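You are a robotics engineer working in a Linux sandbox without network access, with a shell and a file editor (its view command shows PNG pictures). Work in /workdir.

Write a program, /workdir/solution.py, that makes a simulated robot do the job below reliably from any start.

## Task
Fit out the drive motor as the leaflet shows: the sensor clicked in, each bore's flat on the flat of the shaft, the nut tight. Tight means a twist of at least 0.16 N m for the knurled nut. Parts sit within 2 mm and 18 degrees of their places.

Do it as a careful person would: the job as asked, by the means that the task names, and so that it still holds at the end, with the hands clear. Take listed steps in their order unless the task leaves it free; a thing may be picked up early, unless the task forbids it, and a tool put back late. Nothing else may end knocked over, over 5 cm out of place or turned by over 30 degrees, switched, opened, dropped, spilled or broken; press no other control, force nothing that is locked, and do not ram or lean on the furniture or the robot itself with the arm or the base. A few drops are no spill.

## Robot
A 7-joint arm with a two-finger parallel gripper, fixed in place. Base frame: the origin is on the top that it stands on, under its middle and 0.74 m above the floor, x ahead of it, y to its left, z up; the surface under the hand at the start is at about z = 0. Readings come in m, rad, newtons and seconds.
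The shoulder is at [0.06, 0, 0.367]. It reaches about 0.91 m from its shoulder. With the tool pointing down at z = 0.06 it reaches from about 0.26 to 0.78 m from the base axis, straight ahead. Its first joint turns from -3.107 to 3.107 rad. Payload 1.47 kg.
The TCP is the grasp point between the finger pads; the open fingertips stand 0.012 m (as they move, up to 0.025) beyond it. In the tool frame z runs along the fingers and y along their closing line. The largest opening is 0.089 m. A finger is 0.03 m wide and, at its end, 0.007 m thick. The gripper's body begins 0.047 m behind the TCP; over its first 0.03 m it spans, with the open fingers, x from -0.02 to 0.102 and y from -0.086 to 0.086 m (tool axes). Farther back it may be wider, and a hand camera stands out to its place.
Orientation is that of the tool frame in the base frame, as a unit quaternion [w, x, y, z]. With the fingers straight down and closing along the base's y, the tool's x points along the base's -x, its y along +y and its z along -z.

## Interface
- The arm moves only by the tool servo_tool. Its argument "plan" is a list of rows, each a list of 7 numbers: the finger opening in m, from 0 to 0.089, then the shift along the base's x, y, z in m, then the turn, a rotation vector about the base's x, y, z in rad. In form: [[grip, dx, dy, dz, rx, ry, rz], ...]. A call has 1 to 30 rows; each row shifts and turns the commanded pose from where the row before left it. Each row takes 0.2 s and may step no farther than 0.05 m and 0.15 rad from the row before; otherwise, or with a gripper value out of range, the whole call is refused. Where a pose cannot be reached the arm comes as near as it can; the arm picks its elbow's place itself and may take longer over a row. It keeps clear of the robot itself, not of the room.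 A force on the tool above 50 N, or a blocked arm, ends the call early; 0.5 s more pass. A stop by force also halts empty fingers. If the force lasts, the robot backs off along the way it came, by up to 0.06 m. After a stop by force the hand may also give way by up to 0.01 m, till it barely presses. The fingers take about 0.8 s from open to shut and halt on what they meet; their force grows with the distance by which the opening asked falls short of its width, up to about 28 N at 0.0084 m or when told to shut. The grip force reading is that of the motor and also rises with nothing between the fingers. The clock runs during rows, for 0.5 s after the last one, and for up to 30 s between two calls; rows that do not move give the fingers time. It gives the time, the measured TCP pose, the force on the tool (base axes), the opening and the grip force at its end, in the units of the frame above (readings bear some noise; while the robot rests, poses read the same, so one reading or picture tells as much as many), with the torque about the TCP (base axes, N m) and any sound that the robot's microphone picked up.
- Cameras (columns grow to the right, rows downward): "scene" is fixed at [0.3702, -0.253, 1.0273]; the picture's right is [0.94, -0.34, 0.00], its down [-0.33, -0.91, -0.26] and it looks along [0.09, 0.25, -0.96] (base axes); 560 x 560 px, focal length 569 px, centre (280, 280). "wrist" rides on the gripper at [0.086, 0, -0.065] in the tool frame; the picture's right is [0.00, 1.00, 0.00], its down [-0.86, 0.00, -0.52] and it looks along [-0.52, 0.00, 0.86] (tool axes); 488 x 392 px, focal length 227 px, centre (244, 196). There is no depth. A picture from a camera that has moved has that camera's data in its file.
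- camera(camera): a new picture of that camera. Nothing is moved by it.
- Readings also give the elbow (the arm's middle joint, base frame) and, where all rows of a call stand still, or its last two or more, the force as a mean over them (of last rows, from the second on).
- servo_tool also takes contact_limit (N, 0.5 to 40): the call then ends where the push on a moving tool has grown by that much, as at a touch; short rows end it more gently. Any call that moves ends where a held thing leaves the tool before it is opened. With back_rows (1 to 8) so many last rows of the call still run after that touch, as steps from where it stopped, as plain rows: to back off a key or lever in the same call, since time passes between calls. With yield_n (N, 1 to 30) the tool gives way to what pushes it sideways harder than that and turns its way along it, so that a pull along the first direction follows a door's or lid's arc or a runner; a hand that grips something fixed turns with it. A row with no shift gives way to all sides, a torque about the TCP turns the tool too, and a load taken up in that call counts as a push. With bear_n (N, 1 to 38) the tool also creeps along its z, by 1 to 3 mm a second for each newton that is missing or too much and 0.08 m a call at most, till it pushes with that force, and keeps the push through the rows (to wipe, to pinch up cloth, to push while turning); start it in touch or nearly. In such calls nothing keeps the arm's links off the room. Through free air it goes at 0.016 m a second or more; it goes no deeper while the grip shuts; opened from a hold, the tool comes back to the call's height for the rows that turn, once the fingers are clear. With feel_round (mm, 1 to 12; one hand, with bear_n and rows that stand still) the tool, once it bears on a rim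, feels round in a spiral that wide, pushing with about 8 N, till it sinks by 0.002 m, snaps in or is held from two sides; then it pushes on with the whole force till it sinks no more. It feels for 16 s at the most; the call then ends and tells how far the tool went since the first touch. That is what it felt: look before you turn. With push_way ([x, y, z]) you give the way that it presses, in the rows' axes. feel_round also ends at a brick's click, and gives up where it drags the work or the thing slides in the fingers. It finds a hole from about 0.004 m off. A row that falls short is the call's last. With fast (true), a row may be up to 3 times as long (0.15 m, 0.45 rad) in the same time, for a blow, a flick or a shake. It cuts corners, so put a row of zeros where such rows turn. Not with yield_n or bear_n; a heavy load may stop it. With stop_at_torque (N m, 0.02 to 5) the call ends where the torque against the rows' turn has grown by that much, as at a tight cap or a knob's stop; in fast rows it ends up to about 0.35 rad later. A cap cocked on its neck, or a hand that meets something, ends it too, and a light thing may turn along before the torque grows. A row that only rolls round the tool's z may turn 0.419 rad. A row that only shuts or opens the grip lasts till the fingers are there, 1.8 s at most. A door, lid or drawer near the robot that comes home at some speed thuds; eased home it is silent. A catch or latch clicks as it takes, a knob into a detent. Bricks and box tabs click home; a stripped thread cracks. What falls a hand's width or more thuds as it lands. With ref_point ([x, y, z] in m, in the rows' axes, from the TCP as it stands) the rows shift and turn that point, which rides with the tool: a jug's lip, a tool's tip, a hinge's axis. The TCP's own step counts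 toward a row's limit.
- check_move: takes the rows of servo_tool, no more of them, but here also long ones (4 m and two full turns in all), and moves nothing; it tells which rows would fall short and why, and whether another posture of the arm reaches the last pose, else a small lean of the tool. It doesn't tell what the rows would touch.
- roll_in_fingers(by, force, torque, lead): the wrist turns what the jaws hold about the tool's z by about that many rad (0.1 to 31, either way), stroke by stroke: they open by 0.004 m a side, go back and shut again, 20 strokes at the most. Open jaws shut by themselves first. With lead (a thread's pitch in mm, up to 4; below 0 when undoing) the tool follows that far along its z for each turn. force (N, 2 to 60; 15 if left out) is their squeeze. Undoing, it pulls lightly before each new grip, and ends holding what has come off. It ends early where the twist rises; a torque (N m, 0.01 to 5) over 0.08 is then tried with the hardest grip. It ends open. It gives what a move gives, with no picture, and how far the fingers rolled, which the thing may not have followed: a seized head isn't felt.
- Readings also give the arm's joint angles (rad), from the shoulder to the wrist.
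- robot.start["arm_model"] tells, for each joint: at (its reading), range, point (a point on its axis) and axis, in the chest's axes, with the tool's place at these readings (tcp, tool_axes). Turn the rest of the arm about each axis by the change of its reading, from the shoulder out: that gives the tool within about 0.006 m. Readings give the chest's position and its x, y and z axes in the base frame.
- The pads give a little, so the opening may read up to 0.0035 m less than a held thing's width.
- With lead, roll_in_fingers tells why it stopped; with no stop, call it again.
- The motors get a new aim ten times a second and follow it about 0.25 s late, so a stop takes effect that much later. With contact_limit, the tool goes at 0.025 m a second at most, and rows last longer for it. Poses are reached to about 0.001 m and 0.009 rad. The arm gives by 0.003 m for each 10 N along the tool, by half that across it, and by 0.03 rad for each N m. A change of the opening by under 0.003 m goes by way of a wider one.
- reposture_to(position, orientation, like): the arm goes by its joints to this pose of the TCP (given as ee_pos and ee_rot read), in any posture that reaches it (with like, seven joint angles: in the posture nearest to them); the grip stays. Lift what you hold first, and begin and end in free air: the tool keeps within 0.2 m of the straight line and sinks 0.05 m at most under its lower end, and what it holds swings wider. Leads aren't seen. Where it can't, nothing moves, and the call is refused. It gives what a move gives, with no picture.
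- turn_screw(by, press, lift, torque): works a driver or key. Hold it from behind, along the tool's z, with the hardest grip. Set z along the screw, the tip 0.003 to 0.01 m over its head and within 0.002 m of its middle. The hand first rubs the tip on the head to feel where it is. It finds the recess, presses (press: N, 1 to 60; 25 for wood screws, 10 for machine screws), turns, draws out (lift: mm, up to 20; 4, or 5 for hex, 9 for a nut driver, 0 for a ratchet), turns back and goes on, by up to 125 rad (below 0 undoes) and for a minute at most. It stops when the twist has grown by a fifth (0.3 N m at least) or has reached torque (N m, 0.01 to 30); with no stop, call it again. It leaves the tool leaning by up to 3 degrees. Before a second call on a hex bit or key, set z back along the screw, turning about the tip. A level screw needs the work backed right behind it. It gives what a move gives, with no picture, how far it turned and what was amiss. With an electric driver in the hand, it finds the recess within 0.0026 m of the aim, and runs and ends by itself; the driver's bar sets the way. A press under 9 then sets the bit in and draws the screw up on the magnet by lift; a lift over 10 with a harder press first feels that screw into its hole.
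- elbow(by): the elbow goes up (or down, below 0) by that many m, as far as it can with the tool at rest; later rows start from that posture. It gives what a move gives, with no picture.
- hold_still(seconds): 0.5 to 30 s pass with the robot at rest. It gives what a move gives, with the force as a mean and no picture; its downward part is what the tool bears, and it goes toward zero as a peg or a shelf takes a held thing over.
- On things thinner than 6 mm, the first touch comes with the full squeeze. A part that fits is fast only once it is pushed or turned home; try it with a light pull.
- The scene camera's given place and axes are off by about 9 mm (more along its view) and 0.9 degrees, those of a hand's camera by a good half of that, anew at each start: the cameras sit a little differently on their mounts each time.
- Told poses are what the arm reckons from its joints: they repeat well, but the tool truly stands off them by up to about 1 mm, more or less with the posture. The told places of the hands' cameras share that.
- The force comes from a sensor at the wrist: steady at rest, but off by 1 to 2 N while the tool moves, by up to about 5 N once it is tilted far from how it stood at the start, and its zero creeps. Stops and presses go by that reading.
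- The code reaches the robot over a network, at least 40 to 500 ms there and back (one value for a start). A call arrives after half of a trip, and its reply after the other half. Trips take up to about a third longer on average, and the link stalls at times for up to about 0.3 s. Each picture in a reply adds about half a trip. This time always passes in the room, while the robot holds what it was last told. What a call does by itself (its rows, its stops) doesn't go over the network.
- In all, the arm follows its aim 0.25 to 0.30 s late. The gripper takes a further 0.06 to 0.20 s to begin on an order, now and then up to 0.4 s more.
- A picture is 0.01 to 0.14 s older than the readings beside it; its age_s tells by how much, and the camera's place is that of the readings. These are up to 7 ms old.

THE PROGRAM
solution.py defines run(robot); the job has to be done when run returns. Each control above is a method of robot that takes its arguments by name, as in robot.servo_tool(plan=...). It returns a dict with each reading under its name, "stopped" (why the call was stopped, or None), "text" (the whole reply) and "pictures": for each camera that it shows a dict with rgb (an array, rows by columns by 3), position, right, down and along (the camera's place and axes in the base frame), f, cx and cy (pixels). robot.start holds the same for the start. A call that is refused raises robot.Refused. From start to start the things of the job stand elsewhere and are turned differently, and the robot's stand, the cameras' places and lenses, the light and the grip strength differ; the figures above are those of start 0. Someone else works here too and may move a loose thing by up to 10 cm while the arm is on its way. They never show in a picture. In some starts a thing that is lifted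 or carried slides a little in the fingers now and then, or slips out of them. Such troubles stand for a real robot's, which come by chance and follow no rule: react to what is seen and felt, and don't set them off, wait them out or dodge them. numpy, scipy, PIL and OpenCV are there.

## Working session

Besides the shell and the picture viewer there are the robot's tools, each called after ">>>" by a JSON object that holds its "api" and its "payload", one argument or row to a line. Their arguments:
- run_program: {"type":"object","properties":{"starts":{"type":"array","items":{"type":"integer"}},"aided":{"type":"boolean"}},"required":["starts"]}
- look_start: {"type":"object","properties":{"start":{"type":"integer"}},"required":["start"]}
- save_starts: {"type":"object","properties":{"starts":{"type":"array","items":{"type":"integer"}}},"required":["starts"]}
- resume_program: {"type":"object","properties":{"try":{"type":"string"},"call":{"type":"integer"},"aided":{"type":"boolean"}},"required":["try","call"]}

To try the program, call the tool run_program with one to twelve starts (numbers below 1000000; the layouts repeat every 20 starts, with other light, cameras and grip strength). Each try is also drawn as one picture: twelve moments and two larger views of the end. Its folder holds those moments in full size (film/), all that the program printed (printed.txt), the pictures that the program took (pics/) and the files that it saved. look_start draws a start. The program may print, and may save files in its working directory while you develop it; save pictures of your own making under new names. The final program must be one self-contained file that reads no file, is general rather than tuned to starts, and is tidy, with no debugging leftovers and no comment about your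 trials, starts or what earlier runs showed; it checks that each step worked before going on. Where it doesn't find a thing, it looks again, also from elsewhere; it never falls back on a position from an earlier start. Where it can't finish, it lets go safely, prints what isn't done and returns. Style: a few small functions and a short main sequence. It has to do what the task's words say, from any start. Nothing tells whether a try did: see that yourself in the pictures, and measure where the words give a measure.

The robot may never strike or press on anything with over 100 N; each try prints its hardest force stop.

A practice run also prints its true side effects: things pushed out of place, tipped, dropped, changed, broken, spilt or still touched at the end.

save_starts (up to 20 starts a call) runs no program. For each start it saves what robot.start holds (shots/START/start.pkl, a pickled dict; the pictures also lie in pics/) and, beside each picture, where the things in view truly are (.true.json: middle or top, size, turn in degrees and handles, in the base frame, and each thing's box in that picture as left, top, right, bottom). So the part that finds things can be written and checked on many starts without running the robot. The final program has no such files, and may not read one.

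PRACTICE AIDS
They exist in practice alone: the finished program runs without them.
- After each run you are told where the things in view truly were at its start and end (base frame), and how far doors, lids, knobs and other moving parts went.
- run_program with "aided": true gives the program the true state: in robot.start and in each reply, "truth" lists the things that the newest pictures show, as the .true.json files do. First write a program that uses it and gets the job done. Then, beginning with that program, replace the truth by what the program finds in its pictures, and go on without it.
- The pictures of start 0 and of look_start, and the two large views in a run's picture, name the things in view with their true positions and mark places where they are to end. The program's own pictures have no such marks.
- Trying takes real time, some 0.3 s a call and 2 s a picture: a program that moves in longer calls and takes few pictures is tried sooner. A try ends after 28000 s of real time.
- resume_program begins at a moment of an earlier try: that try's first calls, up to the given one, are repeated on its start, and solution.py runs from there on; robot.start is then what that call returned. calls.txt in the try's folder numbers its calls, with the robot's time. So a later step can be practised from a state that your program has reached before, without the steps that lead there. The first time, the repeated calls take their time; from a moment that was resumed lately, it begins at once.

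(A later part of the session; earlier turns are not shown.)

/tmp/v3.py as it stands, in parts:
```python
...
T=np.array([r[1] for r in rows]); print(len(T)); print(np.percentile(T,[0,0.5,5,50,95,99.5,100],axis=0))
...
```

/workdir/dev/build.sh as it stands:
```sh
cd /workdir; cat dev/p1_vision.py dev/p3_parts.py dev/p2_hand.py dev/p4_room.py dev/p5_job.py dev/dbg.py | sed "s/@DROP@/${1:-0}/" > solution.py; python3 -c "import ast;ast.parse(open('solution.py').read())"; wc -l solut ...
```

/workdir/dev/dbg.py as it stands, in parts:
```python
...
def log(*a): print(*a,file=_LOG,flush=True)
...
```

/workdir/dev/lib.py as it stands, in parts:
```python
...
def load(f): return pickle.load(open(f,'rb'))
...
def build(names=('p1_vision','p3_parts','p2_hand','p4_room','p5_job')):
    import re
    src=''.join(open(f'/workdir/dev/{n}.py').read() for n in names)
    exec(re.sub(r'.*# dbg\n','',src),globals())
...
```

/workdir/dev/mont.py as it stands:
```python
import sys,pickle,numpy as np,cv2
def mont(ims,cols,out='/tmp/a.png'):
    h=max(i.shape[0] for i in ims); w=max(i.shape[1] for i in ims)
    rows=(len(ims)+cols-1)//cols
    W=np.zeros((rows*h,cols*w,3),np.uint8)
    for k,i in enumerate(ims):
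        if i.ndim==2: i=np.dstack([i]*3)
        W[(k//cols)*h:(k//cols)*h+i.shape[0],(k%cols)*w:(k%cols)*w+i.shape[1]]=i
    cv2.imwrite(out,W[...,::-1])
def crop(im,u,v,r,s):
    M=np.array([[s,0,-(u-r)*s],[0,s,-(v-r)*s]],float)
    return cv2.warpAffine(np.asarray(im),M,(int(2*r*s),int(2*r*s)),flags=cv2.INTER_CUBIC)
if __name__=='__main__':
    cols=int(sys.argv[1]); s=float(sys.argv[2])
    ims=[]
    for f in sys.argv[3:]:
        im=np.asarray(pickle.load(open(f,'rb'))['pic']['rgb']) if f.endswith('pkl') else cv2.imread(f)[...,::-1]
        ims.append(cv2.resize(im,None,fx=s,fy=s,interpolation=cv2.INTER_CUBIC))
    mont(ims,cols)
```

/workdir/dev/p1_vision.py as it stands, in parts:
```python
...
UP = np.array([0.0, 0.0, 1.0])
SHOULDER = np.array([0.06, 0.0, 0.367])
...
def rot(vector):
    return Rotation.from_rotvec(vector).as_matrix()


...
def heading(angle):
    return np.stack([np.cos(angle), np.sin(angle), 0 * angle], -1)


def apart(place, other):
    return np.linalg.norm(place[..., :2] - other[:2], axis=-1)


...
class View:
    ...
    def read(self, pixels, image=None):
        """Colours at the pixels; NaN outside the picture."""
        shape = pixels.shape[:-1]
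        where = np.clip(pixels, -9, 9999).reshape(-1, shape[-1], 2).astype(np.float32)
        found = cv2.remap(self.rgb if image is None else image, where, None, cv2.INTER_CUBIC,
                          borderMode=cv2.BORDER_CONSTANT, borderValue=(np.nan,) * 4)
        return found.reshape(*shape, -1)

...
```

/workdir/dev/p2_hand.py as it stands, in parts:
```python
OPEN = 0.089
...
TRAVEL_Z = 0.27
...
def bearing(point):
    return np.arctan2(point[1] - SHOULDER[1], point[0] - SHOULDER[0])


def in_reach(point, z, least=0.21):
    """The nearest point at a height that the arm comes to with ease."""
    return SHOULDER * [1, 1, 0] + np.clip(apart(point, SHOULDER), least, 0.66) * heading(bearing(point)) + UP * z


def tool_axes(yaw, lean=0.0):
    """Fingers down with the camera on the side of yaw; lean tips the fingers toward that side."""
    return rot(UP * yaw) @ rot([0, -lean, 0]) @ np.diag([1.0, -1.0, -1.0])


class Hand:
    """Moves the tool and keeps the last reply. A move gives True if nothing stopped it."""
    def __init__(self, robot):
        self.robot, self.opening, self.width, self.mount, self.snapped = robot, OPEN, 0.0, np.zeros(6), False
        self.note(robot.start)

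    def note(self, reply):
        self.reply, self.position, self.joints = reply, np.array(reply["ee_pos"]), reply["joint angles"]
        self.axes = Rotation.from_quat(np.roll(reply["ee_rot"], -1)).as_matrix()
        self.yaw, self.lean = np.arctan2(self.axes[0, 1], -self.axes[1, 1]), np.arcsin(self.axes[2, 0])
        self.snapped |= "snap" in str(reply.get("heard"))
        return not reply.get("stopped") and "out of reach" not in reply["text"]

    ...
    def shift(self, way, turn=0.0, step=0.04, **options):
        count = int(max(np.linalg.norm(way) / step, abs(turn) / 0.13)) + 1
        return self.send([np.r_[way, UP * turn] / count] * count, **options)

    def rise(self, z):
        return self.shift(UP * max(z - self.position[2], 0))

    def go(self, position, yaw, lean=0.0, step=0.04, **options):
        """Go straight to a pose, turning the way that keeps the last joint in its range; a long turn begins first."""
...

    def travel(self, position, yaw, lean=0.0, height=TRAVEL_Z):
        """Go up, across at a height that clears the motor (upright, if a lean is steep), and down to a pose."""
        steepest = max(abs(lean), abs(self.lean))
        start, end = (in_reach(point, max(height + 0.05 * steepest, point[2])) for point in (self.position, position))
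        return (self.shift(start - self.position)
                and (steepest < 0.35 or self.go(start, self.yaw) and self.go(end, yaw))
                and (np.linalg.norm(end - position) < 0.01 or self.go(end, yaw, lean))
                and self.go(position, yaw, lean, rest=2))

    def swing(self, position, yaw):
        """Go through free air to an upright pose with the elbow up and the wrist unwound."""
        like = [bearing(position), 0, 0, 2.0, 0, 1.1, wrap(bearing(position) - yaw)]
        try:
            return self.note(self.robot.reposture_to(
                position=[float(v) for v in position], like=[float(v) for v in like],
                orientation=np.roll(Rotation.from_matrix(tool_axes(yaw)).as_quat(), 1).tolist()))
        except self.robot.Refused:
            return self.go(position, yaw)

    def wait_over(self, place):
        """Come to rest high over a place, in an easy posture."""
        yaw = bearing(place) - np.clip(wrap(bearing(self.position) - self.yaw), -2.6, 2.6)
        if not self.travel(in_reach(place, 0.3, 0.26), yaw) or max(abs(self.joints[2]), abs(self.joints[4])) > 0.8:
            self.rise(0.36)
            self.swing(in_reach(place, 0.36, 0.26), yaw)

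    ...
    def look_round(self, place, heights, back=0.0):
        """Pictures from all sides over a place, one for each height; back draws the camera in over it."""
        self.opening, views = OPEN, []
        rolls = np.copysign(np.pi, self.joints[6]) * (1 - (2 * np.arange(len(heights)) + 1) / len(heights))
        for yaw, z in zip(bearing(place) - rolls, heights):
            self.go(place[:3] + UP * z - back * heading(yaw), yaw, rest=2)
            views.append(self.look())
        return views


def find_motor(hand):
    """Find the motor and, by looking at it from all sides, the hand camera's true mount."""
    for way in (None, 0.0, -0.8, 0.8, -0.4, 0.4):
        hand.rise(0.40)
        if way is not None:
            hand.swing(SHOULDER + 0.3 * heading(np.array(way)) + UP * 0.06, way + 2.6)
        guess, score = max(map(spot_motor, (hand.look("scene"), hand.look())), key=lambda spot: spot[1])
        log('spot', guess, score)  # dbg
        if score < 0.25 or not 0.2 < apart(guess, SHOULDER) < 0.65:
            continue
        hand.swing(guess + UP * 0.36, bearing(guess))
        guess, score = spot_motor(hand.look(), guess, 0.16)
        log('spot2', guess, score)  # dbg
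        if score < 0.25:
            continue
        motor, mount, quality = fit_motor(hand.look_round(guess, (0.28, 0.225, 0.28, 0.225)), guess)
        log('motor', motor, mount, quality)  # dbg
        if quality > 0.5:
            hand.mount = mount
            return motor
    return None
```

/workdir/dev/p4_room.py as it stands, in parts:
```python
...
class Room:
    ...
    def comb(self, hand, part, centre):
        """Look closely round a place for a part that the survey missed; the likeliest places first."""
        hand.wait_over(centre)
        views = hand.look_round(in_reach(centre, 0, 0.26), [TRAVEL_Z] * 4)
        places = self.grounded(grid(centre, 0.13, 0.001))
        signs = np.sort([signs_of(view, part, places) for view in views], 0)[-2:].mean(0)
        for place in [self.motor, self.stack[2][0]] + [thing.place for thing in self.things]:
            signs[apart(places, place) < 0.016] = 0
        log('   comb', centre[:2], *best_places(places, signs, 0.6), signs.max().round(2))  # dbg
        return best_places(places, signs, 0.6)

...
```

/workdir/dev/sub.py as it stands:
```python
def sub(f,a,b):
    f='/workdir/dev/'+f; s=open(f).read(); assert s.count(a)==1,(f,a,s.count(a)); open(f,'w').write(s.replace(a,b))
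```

>>> {"api": "run_program", "payload": {
  "starts": [94,95,96,97,98,99,100,101,102,103,83,80],
  "aided": true
}}

```text
start 94: the program ran to its end; ended at 558 s after 258 calls; force stops 0; side effects: pressed on wallx- with the arm or base; picture: runs/038_start94/film.png
truly, at the start (base frame, m): shaft spacer middle [0.232, 0.662, 0.005], turned -130.0 degrees; magnet disc middle [0.299, 0.169, 0.007], turned 85.0 degrees; cooling fan middle [0.111, 0.349, 0.01], turned -98.0 degrees; iron flywheel middle [0.388, 0.677, 0.012], turned -17.0 degrees; belt pulley middle [0.389, 0.278, 0.01], turned 95.0 degrees; thrust washer middle [0.23, 0.16, 0.014], turned -90.0 degrees; speed sensor middle [0.424, 0.456, 0.012], turned 52.0 degrees; knurled nut middle [0.331, 0.521, 0.007], turned 105.0 degrees
truly, at the end (base frame, m): iron flywheel middle [0.28, 0.38, 0.143], turned -89.0 degrees; belt pulley middle [0.28, 0.38, 0.165], turned -89.0 degrees; knurled nut middle [0.28, 0.38, 0.187], turned 101.0 degrees; motor leaflet middle [0.606, 0.355, 0.133], turned -90.0 degrees
All parts are on and the nut is tight.

start 95: the program ran to its end; ended at 584 s after 287 calls; force stops 0; side effects: none; picture: runs/038_start95/film.png
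truly, at the start (base frame, m): shaft spacer middle [0.365, 0.154, 0.005], turned -141.0 degrees; magnet disc middle [0.494, -0.357, 0.007], turned 146.0 degrees; cooling fan middle [0.684, -0.177, 0.01], turned -114.0 degrees; iron flywheel middle [0.3, -0.189, 0.012], turned -1.0 degrees; belt pulley middle [0.315, 0.008, 0.01], turned 169.0 degrees; thrust washer middle [0.544, -0.29, 0.014], turned -45.0 degrees; speed sensor middle [0.436, 0.069, 0.012], turned -110.0 degrees; knurled nut middle [0.505, 0.001, 0.007], turned 118.0 degrees; motor leaflet middle [0.656, 0.143, 0.133], turned -44.0 degrees
truly, at the end (base frame, m): cooling fan middle [0.424, -0.099, 0.121], turned -44.0 degrees; iron flywheel middle [0.425, -0.099, 0.143], turned -44.0 degrees; belt pulley middle [0.424, -0.099, 0.165], turned -45.0 degrees; speed sensor middle [0.446, -0.121, 0.097], turned 135.0 degrees; knurled nut middle [0.424, -0.099, 0.187], turned 89.0 degrees; motor leaflet middle [0.656, 0.143, 0.133], turned -44.0 degrees
All parts are on and the nut is tight.

start 96: the program ran to its end; ended at 464 s after 201 calls; force stops 0; side effects: none; picture: runs/038_start96/film.png
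truly, at the start (base frame, m): shaft spacer middle [0.21, 0.199, 0.005], turned -166.0 degrees; magnet disc middle [0.462, -0.175, 0.007], turned -39.0 degrees; cooling fan middle [0.556, 0.021, 0.01], turned 170.0 degrees; iron flywheel middle [0.336, 0.168, 0.012], turned 89.0 degrees; belt pulley middle [0.48, 0.133, 0.01], turned 2.0 degrees; thrust washer middle [0.544, -0.219, 0.014], turned -45.0 degrees; speed sensor middle [0.436, -0.315, 0.012], turned 32.0 degrees; knurled nut middle [0.312, 0.022, 0.007], turned 57.0 degrees; motor leaflet middle [0.644, 0.185, 0.133], turned -46.0 degrees
truly, at the end (base frame, m): iron flywheel middle [0.424, -0.028, 0.143], turned -45.0 degrees; belt pulley middle [0.425, -0.028, 0.165], turned -45.0 degrees; knurled nut middle [0.424, -0.028, 0.187], turned 120.0 degrees; motor leaflet middle [0.644, 0.185, 0.133], turned -46.0 degrees
All parts are on and the nut is tight.

start 97: the program ran to its end; ended at 502 s after 204 calls; force stops 0; side effects: none; picture: runs/038_start97/film.png
truly, at the start (base frame, m): shaft spacer middle [0.293, -0.194, 0.005], turned 60.0 degrees; magnet disc middle [0.492, -0.314, 0.007], turned 0.0 degrees; cooling fan middle [0.598, -0.43, 0.01], turned 56.0 degrees; iron flywheel middle [0.398, 0.026, 0.012], turned 42.0 degrees; belt pulley middle [0.406, -0.363, 0.01], turned -130.0 degrees; thrust washer middle [0.544, -0.361, 0.014], turned -45.0 degrees; speed sensor middle [0.635, -0.291, 0.012], turned -168.0 degrees; knurled nut middle [0.322, -0.128, 0.007], turned 119.0 degrees
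truly, at the end (base frame, m): cooling fan middle [0.425, -0.17, 0.121], turned -45.0 degrees; iron flywheel middle [0.424, -0.17, 0.143], turned -44.0 degrees; belt pulley middle [0.425, -0.17, 0.165], turned -44.0 degrees; speed sensor middle [0.446, -0.192, 0.097], turned 135.0 degrees; knurled nut middle [0.424, -0.17, 0.187], turned 162.0 degrees; motor leaflet middle [0.662, 0.019, 0.133], turned -48.0 degrees
All parts are on and the nut is tight.

start 98: the program ran to its end; ended at 451 s after 201 calls; force stops 0; side effects: none; picture: runs/038_start98/film.png
truly, at the start (base frame, m): shaft spacer middle [0.604, -0.154, 0.005], turned -85.0 degrees; magnet disc middle [0.548, 0.01, 0.007], turned 82.0 degrees; cooling fan middle [0.73, -0.173, 0.01], turned 122.0 degrees; iron flywheel middle [0.251, 0.073, 0.012], turned 29.0 degrees; belt pulley middle [0.309, 0.19, 0.01], turned 9.0 degrees; thrust washer middle [0.544, -0.29, 0.014], turned -45.0 degrees; speed sensor middle [0.375, 0.004, 0.012], turned 170.0 degrees; knurled nut middle [0.292, -0.019, 0.007], turned 150.0 degrees
truly, at the end (base frame, m): iron flywheel middle [0.424, -0.099, 0.143], turned -43.0 degrees; belt pulley middle [0.425, -0.099, 0.165], turned -44.0 degrees; knurled nut middle [0.424, -0.099, 0.187], turned 146.0 degrees; motor leaflet middle [0.598, 0.194, 0.133], turned -46.0 degrees
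All parts are on and the nut is tight.

start 99: the program ran to its end; ended at 448 s after 195 calls; force stops 0; side effects: none; picture: runs/038_start99/film.png
truly, at the start (base frame, m): shaft spacer middle [0.386, 0.038, 0.005], turned 111.0 degrees; magnet disc middle [0.689, -0.323, 0.007], turned -99.0 degrees; cooling fan middle [0.608, -0.09, 0.01], turned -144.0 degrees; iron flywheel middle [0.26, 0.018, 0.012], turned -55.0 degrees; belt pulley middle [0.317, 0.102, 0.01], turned -158.0 degrees; thrust washer middle [0.58, -0.255, 0.014], turned -45.0 degrees; speed sensor middle [0.58, -0.199, 0.012], turned 62.0 degrees; knurled nut middle [0.329, -0.162, 0.007], turned 70.0 degrees; motor leaflet middle [0.727, 0.077, 0.133], turned -48.0 degrees
truly, at the end (base frame, m): cooling fan middle [0.459, -0.064, 0.121], turned -45.0 degrees; iron flywheel middle [0.459, -0.063, 0.143], turned -47.0 degrees; belt pulley middle [0.46, -0.063, 0.165], turned -45.0 degrees; knurled nut middle [0.46, -0.064, 0.187], turned 93.0 degrees; motor leaflet middle [0.727, 0.077, 0.133], turned -48.0 degrees
All parts are on and the nut is tight.

start 100: the program ran to its end; ended at 465 s after 204 calls; force stops 0; side effects: none; picture: runs/038_start100/film.png
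truly, at the start (base frame, m): shaft spacer middle [0.337, 0.231, 0.005], turned 177.0 degrees; magnet disc middle [0.706, -0.255, 0.007], turned 103.0 degrees; cooling fan middle [0.677, -0.149, 0.01], turned 131.0 degrees; iron flywheel middle [0.252, -0.055, 0.012], turned -4.0 degrees; belt pulley middle [0.391, -0.033, 0.01], turned 117.0 degrees; thrust washer middle [0.615, -0.29, 0.014], turned -45.0 degrees; speed sensor middle [0.529, -0.218, 0.012], turned 37.0 degrees; knurled nut middle [0.513, 0.026, 0.007], turned -84.0 degrees; motor leaflet middle [0.767, 0.076, 0.133], turned -50.0 degrees
truly, at the end (base frame, m): iron flywheel middle [0.495, -0.099, 0.143], turned -44.0 degrees; belt pulley middle [0.495, -0.099, 0.165], turned -46.0 degrees; knurled nut middle [0.495, -0.099, 0.187], turned 20.0 degrees; motor leaflet middle [0.767, 0.076, 0.133], turned -50.0 degrees
All parts are on and the nut is tight.

start 101: the program ran to its end; ended at 517 s after 201 calls; force stops 0; side effects: none; picture: runs/038_start101/film.png
truly, at the start (base frame, m): shaft spacer middle [0.316, 0.187, 0.005], turned -177.0 degrees; magnet disc middle [0.714, -0.26, 0.007], turned -168.0 degrees; cooling fan middle [0.379, -0.229, 0.01], turned 64.0 degrees; iron flywheel middle [0.333, 0.076, 0.012], turned 16.0 degrees; belt pulley middle [0.588, -0.124, 0.01], turned -98.0 degrees; thrust washer middle [0.58, -0.255, 0.014], turned -45.0 degrees; speed sensor middle [0.548, 0.029, 0.012], turned 37.0 degrees; knurled nut middle [0.653, -0.045, 0.007], turned -41.0 degrees
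truly, at the end (base frame, m): iron flywheel middle [0.46, -0.064, 0.143], turned -44.0 degrees; belt pulley middle [0.46, -0.064, 0.165], turned -45.0 degrees; knurled nut middle [0.46, -0.064, 0.187], turned -54.0 degrees; motor leaflet middle [0.621, 0.209, 0.133], turned -45.0 degrees
All parts are on and the nut is tight.

start 102: the program ran to its end; ended at 540 s after 263 calls; force stops 0; side effects: none; picture: runs/038_start102/film.png
truly, at the start (base frame, m): shaft spacer middle [0.342, -0.328, 0.005], turned -87.0 degrees; magnet disc middle [0.47, -0.074, 0.007], turned 10.0 degrees; cooling fan middle [0.689, -0.369, 0.01], turned 12.0 degrees; iron flywheel middle [0.27, -0.254, 0.012], turned 20.0 degrees; belt pulley middle [0.258, -0.103, 0.01], turned -17.0 degrees; thrust washer middle [0.509, -0.325, 0.014], turned -45.0 degrees; speed sensor middle [0.362, -0.288, 0.012], turned -151.0 degrees
truly, at the end (base frame, m): cooling fan middle [0.389, -0.134, 0.121], turned -44.0 degrees; iron flywheel middle [0.389, -0.134, 0.143], turned -44.0 degrees; belt pulley middle [0.389, -0.135, 0.165], turned -44.0 degrees; knurled nut middle [0.389, -0.134, 0.187], turned -50.0 degrees; motor leaflet middle [0.537, 0.069, 0.133], turned -43.0 degrees
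All parts are on and the nut is tight.

start 103: the program ran to its end; ended at 511 s after 215 calls; force stops 0; side effects: none; picture: runs/038_start103/film.png
truly, at the start (base frame, m): shaft spacer middle [0.195, -0.103, 0.005], turned -77.0 degrees; magnet disc middle [0.392, -0.575, 0.007], turned 106.0 degrees; cooling fan middle [0.42, -0.268, 0.01], turned -172.0 degrees; iron flywheel middle [0.145, -0.317, 0.012], turned -103.0 degrees; belt pulley middle [0.388, -0.104, 0.01], turned 124.0 degrees; thrust washer middle [0.23, -0.54, 0.014], turned -90.0 degrees; speed sensor middle [0.309, -0.186, 0.012], turned -60.0 degrees; knurled nut middle [0.212, -0.204, 0.007], turned -69.0 degrees; motor leaflet middle [0.606, -0.402, 0.133], turned -91.0 degrees
truly, at the end (base frame, m): iron flywheel middle [0.28, -0.32, 0.143], turned -87.0 degrees; belt pulley middle [0.28, -0.32, 0.165], turned -90.0 degrees; knurled nut middle [0.28, -0.32, 0.187], turned -12.0 degrees; motor leaflet middle [0.606, -0.402, 0.133], turned -91.0 degrees
All parts are on and the nut is tight.

start 83: the program ran to its end; ended at 575 s after 238 calls; force stops 0; side effects: none; picture: runs/038_start83/film.png
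truly, at the start (base frame, m): shaft spacer middle [0.195, -0.103, 0.005], turned -77.0 degrees; magnet disc middle [0.392, -0.575, 0.007], turned 106.0 degrees; cooling fan middle [0.42, -0.268, 0.01], turned -172.0 degrees; iron flywheel middle [0.145, -0.317, 0.012], turned -103.0 degrees; belt pulley middle [0.388, -0.104, 0.01], turned 124.0 degrees; thrust washer middle [0.23, -0.54, 0.014], turned -90.0 degrees; speed sensor middle [0.309, -0.186, 0.012], turned -60.0 degrees; knurled nut middle [0.212, -0.204, 0.007], turned -69.0 degrees; motor leaflet middle [0.606, -0.402, 0.133], turned -91.0 degrees
truly, at the end (base frame, m): cooling fan middle [0.28, -0.32, 0.121], turned -89.0 degrees; iron flywheel middle [0.28, -0.32, 0.143], turned -86.0 degrees; belt pulley middle [0.28, -0.32, 0.165], turned -90.0 degrees; knurled nut middle [0.28, -0.32, 0.187], turned 6.0 degrees; motor leaflet middle [0.606, -0.402, 0.133], turned -91.0 degrees
All parts are on and the nut is tight.

start 80: the program ran to its end; ended at 499 s after 225 calls; force stops 0; side effects: none; picture: runs/038_start80/film.png
truly, at the start (base frame, m): shaft spacer middle [0.337, 0.231, 0.005], turned 177.0 degrees; magnet disc middle [0.706, -0.255, 0.007], turned 103.0 degrees; cooling fan middle [0.677, -0.149, 0.01], turned 131.0 degrees; iron flywheel middle [0.252, -0.055, 0.012], turned -4.0 degrees; belt pulley middle [0.391, -0.033, 0.01], turned 117.0 degrees; thrust washer middle [0.615, -0.29, 0.014], turned -45.0 degrees; speed sensor middle [0.529, -0.218, 0.012], turned 37.0 degrees; knurled nut middle [0.513, 0.026, 0.007], turned -84.0 degrees
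truly, at the end (base frame, m): iron flywheel middle [0.495, -0.099, 0.143], turned -46.0 degrees; belt pulley middle [0.495, -0.099, 0.165], turned -44.0 degrees; knurled nut middle [0.495, -0.099, 0.187], turned -144.0 degrees; motor leaflet middle [0.767, 0.076, 0.133], turned -50.0 degrees
All parts are on and the nut is tight.
```

```bash
cd /workdir; r=$(ls -t runs | head -1 | cut -c1-3); python3 dev/events.py runs/${r}_* | sed 's/\[array[^|]*\])\]//g' | cut -c1-700
```

```text
038_start100 sensor0 f | spacer0 SLID[-1.4  0.6 -3.5  0.2]t1 | disc0 | fan0 | flywheel0 SLID[-0.6  0.  -2.6 -0.1]t2 | pulley0 | washer0 | nut0
038_start101 sensor0 | spacer0 | disc0 | fan0 | flywheel0 | pulley0 | washer0 | nut0 F
038_start102 sensor0 f f | spacer0 | disc0 NO GRIP@0.032 ([0.424, -0.02, 0.007], 0, 31)  | fan0 aside | fan1 | flywheel0 | pulley0 | washer0 | nut0 aside | nut1
038_start103 sensor0 f | spacer0 aside | spacer1 | disc0 | fan0 | flywheel0 | pulley0 | washer0 | nut0
038_start80 sensor0 f | spacer0 SLID[-0.8  0.5 -3.2 -1. ]t0 | disc0 | fan0 | flywheel0 LEFT[ 0.26 -0.06  0.22]row 6 q0.18 | flywheel1 | pulley0 | washer0 | nut0
038_start83 sensor0 f | spacer0 aside | spacer1 | disc0 | fan0 NO GRIP@0.039 ([0.46, -0.324, 0.01], 0, 38)  | flywheel0 | pulley0 | washer0 | nut0
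038_start94 sensor0 | spacer0 | disc0 TRAVEL FAILED@0.298 | fan0 | flywheel0 aside | flywheel1 | pulley0 | washer0 TRAVEL FAILED@0.285 TRAVEL FAILED@0.271 TRAVEL FAILED@0.271 TRAVEL FAILED@0.272 TRAVEL FAILED@0.271 TRAVEL FAILED@0.269 ([0.23, 0.16, 0.014], 0, 52) [] | nut0
038_start95 sensor0 | spacer0 | disc0 | fan0 NO GRIP@0.039 ([0.683, -0.242, 0.01], 0, 36)  | flywheel0 | pulley0 LEFT[0.31 0.01 0.24]row 6 q0.33 | pulley1 askew0 q0.17 ([0.23, -0.039, 0.01], 0, 58)  aside | pulley2 | washer0 | nut0 f
038_start96 sensor0 f | spacer0 | disc0 | fan0 | flywheel0 SLID[ 0.   0.4 -2.4 -0.7]t2 | pulley0 | washer0 f | nut0 f
038_start97 sensor0 f | spacer0 | disc0 | fan0 | flywheel0 | pulley0 | washer0 | nut0 SLID[ 1.  -0.3 -0.4  4.5]t0
038_start98 sensor0 f | spacer0 | disc0 | fan0 | flywheel0 | pulley0 | washer0 | nut0 f
038_start99 sensor0 | spacer0 | disc0 | fan0 SLID[-1.4 -1.1 -1.4  0. ]t1 | flywheel0 | pulley0 | washer0 | nut0
```

```bash
cd /workdir; grep -B1 "travel failed" runs/038_start94/log.txt | sed 's/array//g; s/  */ /g' | cut -c1-330; cat runs/038_start94/printed.txt | head; python3 - <<'EOF'
import pickle,glob
for f in sorted(glob.glob('/workdir/runs/038_start94/d_*'))[8:60:2]:
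    d=pickle.load(open(f,'rb')); print(f[26:-4],d['part'],d['read']['elbow'],[round(x,1) for x in d['read']['joint angles']])
EOF
```

```text
 plan (([0.298 , 0.1705, 0.0305]), ([1.803, 0. , 0.024]), True, False, 0.0186)
 travel failed: t=127.7 p=[0.2991, 0.1681, 0.2985] F=[0.2, 0.5, -0.3] w=0.038 q=[1.1, -0.7, -0.4, 2.6, -0.3, 1.1, -0.5] the forearm leant on something, up to 54 N hardest press of base, trunk or arm so far: 54 N stops so far: 1 stopped in row 9: the arm was blocked (forearm on something outside); the commanded pose is now the me
--
 plan (([0.2303, 0.1625, 0.035 ]), ([-0.695, 0. , 0.026]), True, False, 0.0282)
 travel failed: t=284.8 p=[0.2403, 0.1724, 0.2854] F=[0.0, 0.6, 0.3] w=0.0392 q=[1.0, -0.8, -0.2, 2.8, -0.2, 1.1, 1.7] the forearm leant on something, up to 44 N hardest press of base, trunk or arm so far: 54 N stops so far: 2 stopped in row 9: the arm was blocked (forearm on something outside); the commanded pose is now the mea
 plan (([0.2303, 0.1625, 0.035 ]), ([-0.171, 0. , 0.026]), True, False, 0.0313)
 travel failed: t=291.6 p=[0.2339, 0.1835, 0.2713] F=[-0.1, 0.6, 0.1] w=0.0392 q=[1.0, -0.7, -0.2, 2.8, -0.1, 1.1, 1.1] the forearm leant on something, up to 86 N hardest press of base, trunk or arm so far: 86 N stops so far: 3 stopped in row 6: the arm was blocked (forearm on something outside); the commanded pose is now the me
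 plan (([0.2303, 0.1625, 0.035 ]), ([0.352, 0. , 0.026]), True, False, 0.0292)
 travel failed: t=298.7 p=[0.2343, 0.1804, 0.271] F=[-0.2, 0.4, 0.0] w=0.0392 q=[1.0, -0.8, -0.1, 2.8, -0.1, 1.1, 0.6] the forearm leant on something, up to 81 N hardest press of base, trunk or arm so far: 86 N stops so far: 4 stopped in row 6: the arm was blocked (forearm on something outside); the commanded pose is now the mea
 plan (([0.2303, 0.1625, 0.035 ]), ([0.876, 0. , 0.026]), True, False, 0.0251)
 travel failed: t=306.7 p=[0.2336, 0.1779, 0.2719] F=[0.0, 0.4, 0.1] w=0.0392 q=[0.9, -0.8, -0.1, 2.8, -0.1, 1.1, 0.0] the forearm leant on something, up to 116 N hardest press of base, trunk or arm so far: 114 N stops so far: 5 stopped in row 6: the arm was blocked (forearm on something outside); the commanded pose is now the m
 plan (([0.2303, 0.1625, 0.035 ]), ([1.399, 0. , 0.026]), True, False, 0.0175)
 travel failed: t=313.9 p=[0.2334, 0.1753, 0.271] F=[-0.1, 0.5, -0.2] w=0.0392 q=[0.9, -0.8, -0.1, 2.8, -0.1, 1.1, -0.5] the forearm leant on something, up to 103 N hardest press of base, trunk or arm so far: 114 N stops so far: 6 stopped in row 6: the arm was blocked (forearm on something outside); the commanded pose is now the
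 plan (([0.2303, 0.1625, 0.035 ]), ([1.923, 0. , 0.026]), True, False, 0.0178)
 travel failed: t=321.3 p=[0.2309, 0.1709, 0.2685] F=[-0.3, 0.8, -0.1] w=0.0392 q=[0.9, -0.8, -0.1, 2.9, -0.1, 1.1, -1.1] the forearm leant on something, up to 197 N hardest press of base, trunk or arm so far: 195 N stops so far: 7 stopped in row 6: the arm was blocked (forearm on something outside); the commanded pose is now th
All parts are on and the nut is tight.
d_009_wrist_survey None [0.0609, 0.0281, 0.663] [0.9, -0.1, 0.3, 2.0, 0.0, 1.2, 1.8]
d_011_wrist_survey None [0.0341, -0.0651, 0.656] [1.1, -0.4, -0.1, 2.3, -0.1, 1.2, -0.6]
d_013_wrist_survey None [0.108, 0.0911, 0.646] [1.3, 0.2, -0.3, 1.7, 0.1, 1.2, -2.8]
d_015_wrist_locate speed sensor [0.124, 0.243, 0.527] [1.4, 0.9, -0.6, 1.7, 0.7, 0.8, -0.4]
d_017_wrist_carry speed sensor [-0.0499, 0.1781, 0.5792] [2.4, 0.7, -1.4, 2.4, 1.0, 0.9, 1.9]
d_019_wrist_locate shaft spacer [0.1061, 0.2798, 0.458] [1.4, 1.1, -0.2, 1.1, 0.2, 1.0, 1.3]
d_021_wrist_carry shaft spacer [0.088, 0.0499, 0.6591] [1.2, 0.0, -0.2, 2.3, 0.0, 0.8, 0.0]
d_023_wrist_see_on_motor shaft spacer [0.0889, 0.0542, 0.6579] [1.3, 0.0, -0.2, 2.3, 0.0, 0.8, -0.0]
d_025_wrist_init magnet disc [0.164, 0.1219, 0.6178] [0.9, 0.4, -0.1, 2.7, 1.0, 0.0, -2.5]
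d_027_wrist_fit_on magnet disc [0.1229, 0.092, 0.643] [0.9, 0.2, 0.1, 2.4, -0.1, 0.6, 1.8]
d_029_wrist_locate cooling fan [0.089, 0.1071, 0.6428] [1.2, 0.2, 0.2, 2.7, -0.1, 0.3, 0.7]
d_031_wrist_carry cooling fan [0.0861, 0.045, 0.6599] [1.1, -0.0, -0.0, 2.3, -0.0, 0.9, 0.1]
d_033_wrist_see_on_motor cooling fan [0.0897, 0.0519, 0.6591] [1.1, 0.0, -0.0, 2.3, 0.0, 0.8, 0.1]
d_035_wrist_put_down iron flywheel [0.1131, 0.2429, 0.5311] [1.4, 0.8, -0.0, 1.8, -0.2, 0.3, 0.6]
d_037_wrist_locate iron flywheel [0.1489, 0.2291, 0.5349] [1.2, 0.8, 0.2, 1.6, -0.2, 0.8, -0.7]
d_039_wrist_carry iron flywheel [0.0838, 0.041, 0.6611] [1.0, -0.0, 0.0, 2.3, -0.0, 0.9, 0.1]
d_041_wrist_see_on_motor iron flywheel [0.0881, 0.049, 0.659] [1.0, 0.0, 0.0, 2.3, -0.0, 0.8, 0.1]
d_043_wrist_init belt pulley [0.2021, 0.1377, 0.59] [0.8, 0.6, -0.1, 2.4, 0.2, 0.2, -1.2]
d_045_wrist_fit_on belt pulley [0.1101, 0.0749, 0.6511] [0.9, 0.1, 0.2, 2.3, -0.0, 0.7, 2.5]
d_047_wrist_survey thrust washer [0.1189, 0.0839, 0.6459] [1.0, 0.2, -0.0, 1.7, 0.0, 1.2, -2.7]
d_049_wrist_survey thrust washer [0.0242, -0.058, 0.6571] [1.0, -0.4, -0.1, 2.3, -0.0, 1.2, -0.6]
d_051_wrist_survey thrust washer [0.0532, 0.03, 0.663] [0.7, -0.1, 0.5, 2.0, 0.1, 1.2, 1.7]
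d_053_wrist_locate thrust washer [0.082, 0.032, 0.6621] [0.4, -0.1, 0.4, 3.1, 0.1, 0.1, 2.6]
d_055_wrist_carry thrust washer [0.088, 0.0501, 0.6588] [1.2, 0.0, -0.2, 2.3, 0.0, 0.8, -0.0]
d_057_wrist_see_on_motor thrust washer [0.0878, 0.0499, 0.6591] [1.2, 0.0, -0.1, 2.3, 0.0, 0.8, -0.0]
d_059_wrist_init knurled nut [0.1659, 0.2341, 0.5171] [1.2, 0.9, -0.1, 1.7, 0.1, 0.6, -0.1]
```

View /workdir/runs/038_start94/film.png

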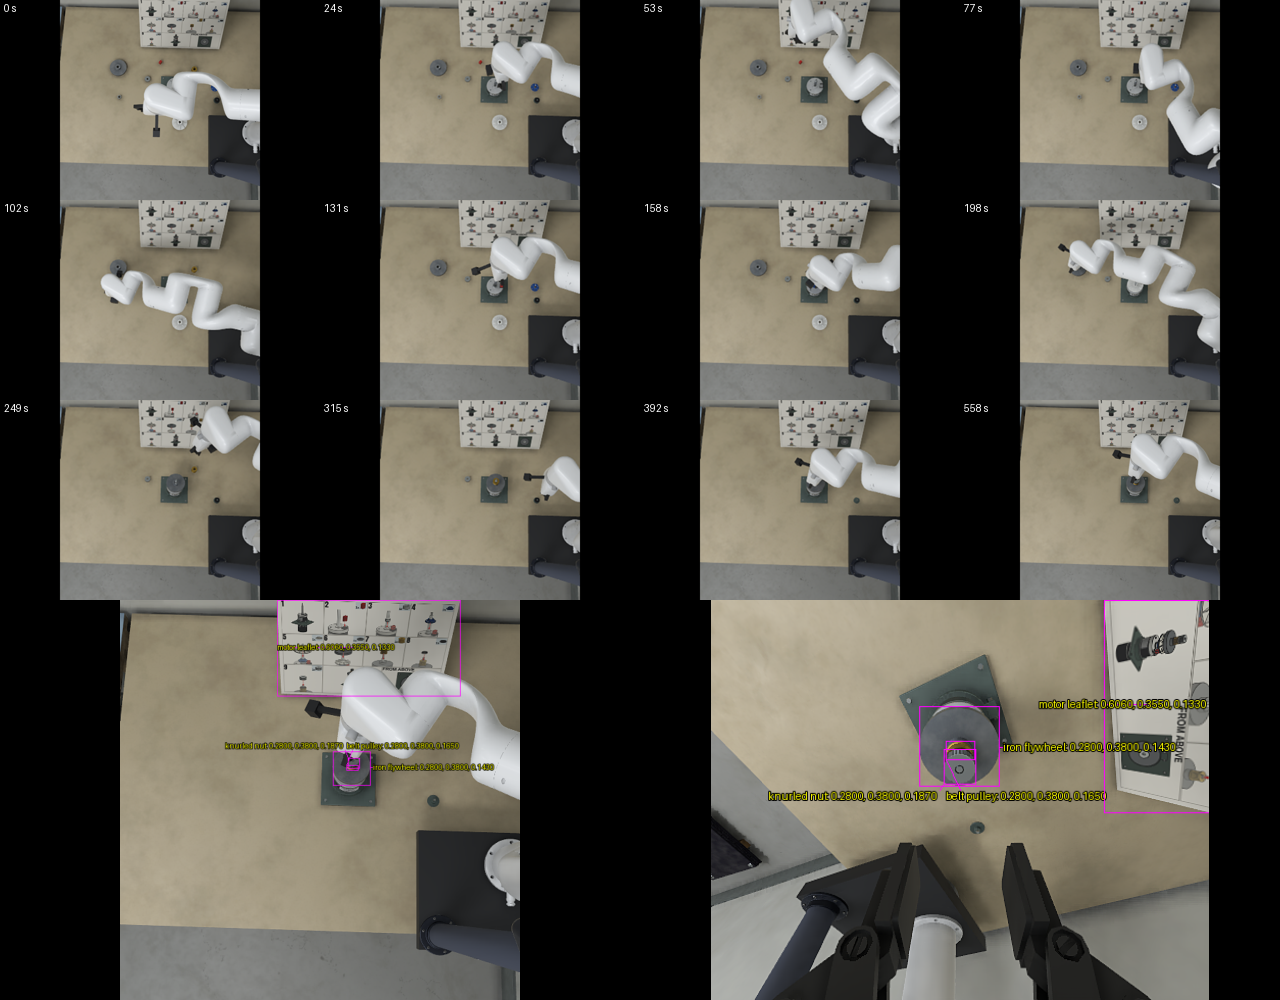

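```bash
cd /workdir; grep -l "hardest press" runs/*/log.txt runs/*/printed.txt | while read f; do echo $f $(grep -o "hardest press of base, trunk or arm so far: [0-9]* N" $f | tail -1 | cut -c45-) $(grep -o "the [a-z ]* leant on[^,]*" $f | sort | uniq -c); done; cat > /tmp/k1.py <<'EOF'
import sys; sys.path.insert(0,'/workdir/dev')
import lib; from lib import *
lib.build(); from lib import *
st=load('shots/14/start.pkl'); am=st['arm_model']; print(am if len(str(am))<1500 else list(am.keys()))
rows=[]
for f in glob.glob('runs/0[23]*/d_*.pkl'):
    d=load(f); r=d['read']; p=np.array(r['ee_pos']); e=np.array(r['elbow'])
    if abs(d['lean'])<0.05: rows.append((apart(p,SHOULDER),p[2],(e-SHOULDER)@heading(bearing(p)),(e-SHOULDER)@heading(bearing(p)+np.pi/2)))
R=np.array(rows); np.save('/tmp/elb.npy',R)
for z0,z1 in ((0.02,0.06),(0.06,0.1),(0.2,0.255),(0.255,0.3),(0.34,0.42)):
    print(z0,z1,[ (round(r,2),np.round(np.median(R[k,2]),2).item()) for r in np.arange(0.2,0.46,0.04).tolist() if (k:=(R[:,1]>z0)&(R[:,1]<z1)&(R[:,0]>r)&(R[:,0]<r+0.04)).any()])
print(np.percentile(R[:,3],[0,1,5,50,95,99,100]))
EOF
python3 /tmp/k1.py
```

```text
runs/022_start49/log.txt 33 N
runs/024_start74/log.txt 94 N
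runs/038_start94/log.txt 195 N 8 the forearm leant on something
{'at': [0.18483, 0.08762, 0.35395, 2.06769, -0.0363, 0.99222, -2.58396], 'range': [[-3.05433, 3.05433], [-2.02458, 2.05949], [-3.05433, 3.05433], [-0.05236, 3.15905], [-3.05433, 3.05433], [-1.65806, 3.10669], [-3.05433, 3.05433]], 'point': [[0.06, 0.0, 0.0], [0.06, 0.0, 0.0], [0.0852, 0.0047, 0.2919], [0.1301, 0.0316, 0.2876], [0.4108, 0.2033, 0.165], [0.4108, 0.2033, 0.165], [0.4753, 0.2435, 0.068]], 'axis': [[0.0, 0.0, 1.0], [-0.1838, 0.983, 0.0], [0.086, 0.0161, 0.9962], [-0.5119, 0.8585, 0.0303], [0.7103, 0.4429, -0.5471], [-0.5291, 0.8486, 0.0], [-0.0003, -0.0002, -1.0]], 'slides': [False, False, False, False, False, False, False], 'tcp': [0.4752, 0.2435, -0.0818], 'tool_axes': [[-1.0, 0.0001, 0.0003], [0.0001, 1.0, -0.0002], [-0.0003, -0.0002, -1.0]]}
0.02 0.06 [(0.2, 0.14), (0.24, 0.15), (0.28, 0.16), (0.32, 0.16), (0.36, 0.18), (0.4, 0.19), (0.44, 0.21)]
0.06 0.1 [(0.2, 0.04), (0.24, 0.07), (0.28, 0.09), (0.32, 0.11), (0.36, 0.13), (0.4, 0.15), (0.44, 0.17)]
0.2 0.255 [(0.32, -0.02), (0.36, 0.0), (0.4, 0.04), (0.44, 0.07)]
0.255 0.3 [(0.24, -0.13), (0.28, -0.1), (0.32, -0.05), (0.36, -0.02), (0.4, 0.03), (0.44, 0.05)]
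0.34 0.42 [(0.24, -0.15), (0.28, -0.13), (0.32, -0.08), (0.36, -0.05), (0.4, 0.0), (0.44, 0.04)]
[-0.2756 -0.1838 -0.096   0.0002  0.0852  0.1859  0.2951]
```

```bash
cd /workdir; grep -h -m1 "hardest press" runs/022_start49/log.txt runs/024_start74/log.txt | sed 's/  */ /g' | cut -c1-260; grep "blocked" runs/024_start74/log.txt | sed 's/  */ /g' | cut -c1-230; cat > /tmp/k2.py <<'EOF'
import sys; sys.path.insert(0,'/workdir/dev')
import lib; from lib import *
lib.build(); from lib import *
am=load('shots/14/start.pkl')['arm_model']
def fk(q,upto,p):
    p=np.array(p,float)
    for k in range(upto-1,-1,-1):
        a,o=np.array(am['axis'][k]),np.array(am['point'][k]); p=o+rot(a*(q[k]-am['at'][k]))@(p-o)
    return p+[0,0,0.367]
for q in ([1.1,-0.7,-0.4,2.6],[1.0,-0.8,-0.2,2.8],[1.0,-0.7,-0.2,2.8],[0.9,-0.8,-0.1,2.8],[1.1,-0.4,-0.1,2.3]): print(q,fk(q,3,am['point'][3]))
# elbow extremes per layout, from all logged postures
E={}
for f in glob.glob('runs/0[1-3]*/d_*.pkl'):
    n=int(f.split('start')[1].split('/')[0])%20; E.setdefault(n,[]).append(load(f)['read']['elbow'])
for n in sorted(E): e=np.array(E[n]); print(n,'x',e[:,0].min().round(2),'y',e[:,1].min().round(2),e[:,1].max().round(2),end=' | ')
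R=load('/tmp/surv.pkl'); print()
print('motor radii',sorted({round(float(apart(m,SHOULDER)),2) for _,m,_,_ in R}))
print('part radii',np.percentile([apart(np.array(t['centre']),SHOULDER) for _,_,_,T in R for n,t in T.items() if n in [p.name for p in PARTS]],[0,2,5,10,20,50]))
EOF
python3 /tmp/k2.py
```

```text
 gripped: t=693.5 p=[0.4988, -0.161, 0.0314] F=[1.4, 0.2, 0.2] w=0.0239 q=[-0.5, 0.6, 0.1, 2.2, -0.2, 0.3, 1.7] hardest press of base, trunk or arm so far: 33 N stops so far: 3
 gripped: t=133.4 p=[0.2985, 0.1684, 0.0301] F=[0.3, -0.7, -0.3] w=0.0232 q=[0.7, 0.4, 0.0, 2.8, 0.3, -0.0, -1.4] hardest press of base, trunk or arm so far: 94 N stops so far: 1
[1.1, -0.7, -0.4, 2.6] [ 0.0094 -0.1446  0.6223]
[1.0, -0.8, -0.2, 2.8] [-0.0254 -0.1524  0.6081]
[1.0, -0.7, -0.2, 2.8] [-0.0119 -0.1314  0.6243]
[0.9, -0.8, -0.1, 2.8] [-0.0439 -0.1394  0.6086]
[1.1, -0.4, -0.1, 2.3] [ 0.0348 -0.0612  0.6572]
0 x -0.13 y -0.27 0.2 | 1 x -0.06 y -0.3 0.28 | 2 x -0.13 y -0.29 0.2 | 3 x -0.22 y -0.3 0.24 | 4 x -0.09 y -0.22 0.26 | 5 x -0.13 y -0.25 0.29 | 6 x -0.12 y -0.25 0.29 | 7 x -0.15 y -0.23 0.29 | 8 x -0.17 y -0.29 0.27 | 9 x -0.12 y -0.29 0.26 | 10 x -0.18 y -0.24 0.28 | 11 x -0.1 y -0.05 0.28 | 12 x -0.06 y -0.28 0.12 | 13 x -0.01 y -0.18 0.29 | 14 x -0.05 y -0.07 0.29 | 15 x -0.09 y -0.16 0.19 | 16 x -0.09 y -0.23 0.12 | 17 x -0.06 y -0.24 0.12 | 18 x -0.09 y -0.16 0.16 | 19 x -0.06 y -0.16 0.2 | 
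motor radii [0.35, 0.36, 0.37, 0.38, 0.39, 0.4, 0.41, 0.42, 0.43, 0.44, 0.45, 0.46, 0.51]
part radii [0.151  0.1703 0.2149 0.2544 0.3032 0.4596]
```

```bash
cd /workdir; cat > /tmp/e13.py <<'EOF'
import sys; sys.path.insert(0,'/workdir/dev')
from sub import sub
s=open('/workdir/dev/p2_hand.py').read()
a=s.index('def in_reach('); b=s.index('def tool_axes(')
s=s[:a]+s[b:]
a=s.index('    def rise('); b=s.index('    def go(')
s=s[:a]+'''    def over(self, point, z):
        """The nearest point at a height that is in easy reach and keeps the elbow from swinging out behind the robot."""
        return SHOULDER * [1, 1, 0] + np.clip(apart(point, SHOULDER), self.inner, 0.66) * heading(bearing(point)) + UP * z

    def way_up(self, point, height):
        """Corners of the way from a point up to a height: straight up and then, near the base, outward."""
        top = self.over(point, max(height, point[2]))
        z = np.interp(apart(point, SHOULDER), (self.inner - 0.09, self.inner), (0.155, top[2]))
        return [np.r_[point[:2], z], top] if point[2] < z < top[2] else [top]

    def rise(self, height):
        return all(self.shift(corner - self.position) for corner in self.way_up(self.position, height))

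'''+s[b:]
a=s.index('    def travel('); b=s.index('    def swing(')
s=s[:a]+'''    def travel(self, position, yaw, lean=0.0, height=TRAVEL_Z):
        """Go up, across at a height that clears the motor (upright, if a lean is steep), and down to a pose."""
        steepest = max(abs(lean), abs(self.lean))
        down = self.way_up(position, height + 0.05 * steepest)[::-1]
        return (self.rise(height + 0.05 * steepest)
                and (steepest < 0.35 or self.go(self.position, self.yaw) and self.go(down[0], yaw))
                and all(self.go(corner, yaw, lean) for corner in down if np.linalg.norm(corner - position) > 0.01)
                and self.go(position, yaw, lean, rest=2))

'''+s[b:]
open('/workdir/dev/p2_hand.py','w').write(s)
sub('p2_hand.py','''        self.robot, self.opening, self.width, self.mount, self.snapped = robot, OPEN, 0.0, np.zeros(6), False
''','''        self.robot, self.opening, self.width, self.mount = robot, OPEN, 0.0, np.zeros(6)
        self.snapped, self.inner = False, 0.33
''')
sub('p2_hand.py','''        return not reply.get("stopped") and''','''        if "arm was blocked" in str(reply.get("stopped")):
            self.inner = min(self.inner + 0.03, 0.42)
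        return not reply.get("stopped") and''')
sub('p2_hand.py','self.travel(in_reach(place, 0.3, 0.26), yaw)','self.travel(self.over(place, 0.3), yaw)')
sub('p2_hand.py','self.swing(in_reach(place, 0.36, 0.26), yaw)','self.swing(self.over(place, 0.36), yaw)')
sub('p2_hand.py','self.go(place[:3] + UP * z - back * heading(yaw), yaw, rest=2)','self.go(self.over(place[:3] - back * heading(yaw), z), yaw, rest=2)')
sub('p2_hand.py','hand.swing(SHOULDER + 0.3 * heading(np.array(way)) + UP * 0.06, way + 2.6)','hand.swing(SHOULDER + 0.38 * heading(np.array(way)) + UP * 0.05, way + 2.6 * np.sign(way + 0.1))')
sub('p2_hand.py','hand.swing(guess + UP * 0.36, bearing(guess))','hand.swing(hand.over(guess, 0.36), bearing(guess))')
sub('p4_room.py','hand.look_round(in_reach(centre, 0, 0.26), [TRAVEL_Z] * 4)','hand.look_round(centre, [TRAVEL_Z] * 4)')
EOF
python3 /tmp/e13.py; grep -n in_reach dev/p*.py; cat >> dev/dbg.py <<'EOF'
_note=Hand.note
_TR=open('track.txt','w')
def _n(self,reply):
    r=_note(self,reply); print(reply['clock'],*reply['ee_pos'],*reply['elbow'],file=_TR,flush=True)
    if 'leant on' in reply['text'] or 'blocked' in str(reply.get('stopped')): log('   note ARM HIT',reply['ee_pos'],reply['elbow'])
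    return r
Hand.note=_n
EOF
sh dev/build.sh 0; python3 - <<'EOF'
import pickle,glob,numpy as np
P=np.array([pickle.load(open(f,'rb'))['ee_pos'] for f in glob.glob('/workdir/shots/*/start.pkl')]); r=np.hypot(P[:,0]-0.06,P[:,1]); print(np.percentile(r,[0,50,100]),np.percentile(P[:,2],[0,50,100]))
EOF
```

```text
1084 solution.py
[0.30760606 0.40474527 0.51146696] [0.2853 0.3414 0.3944]
```

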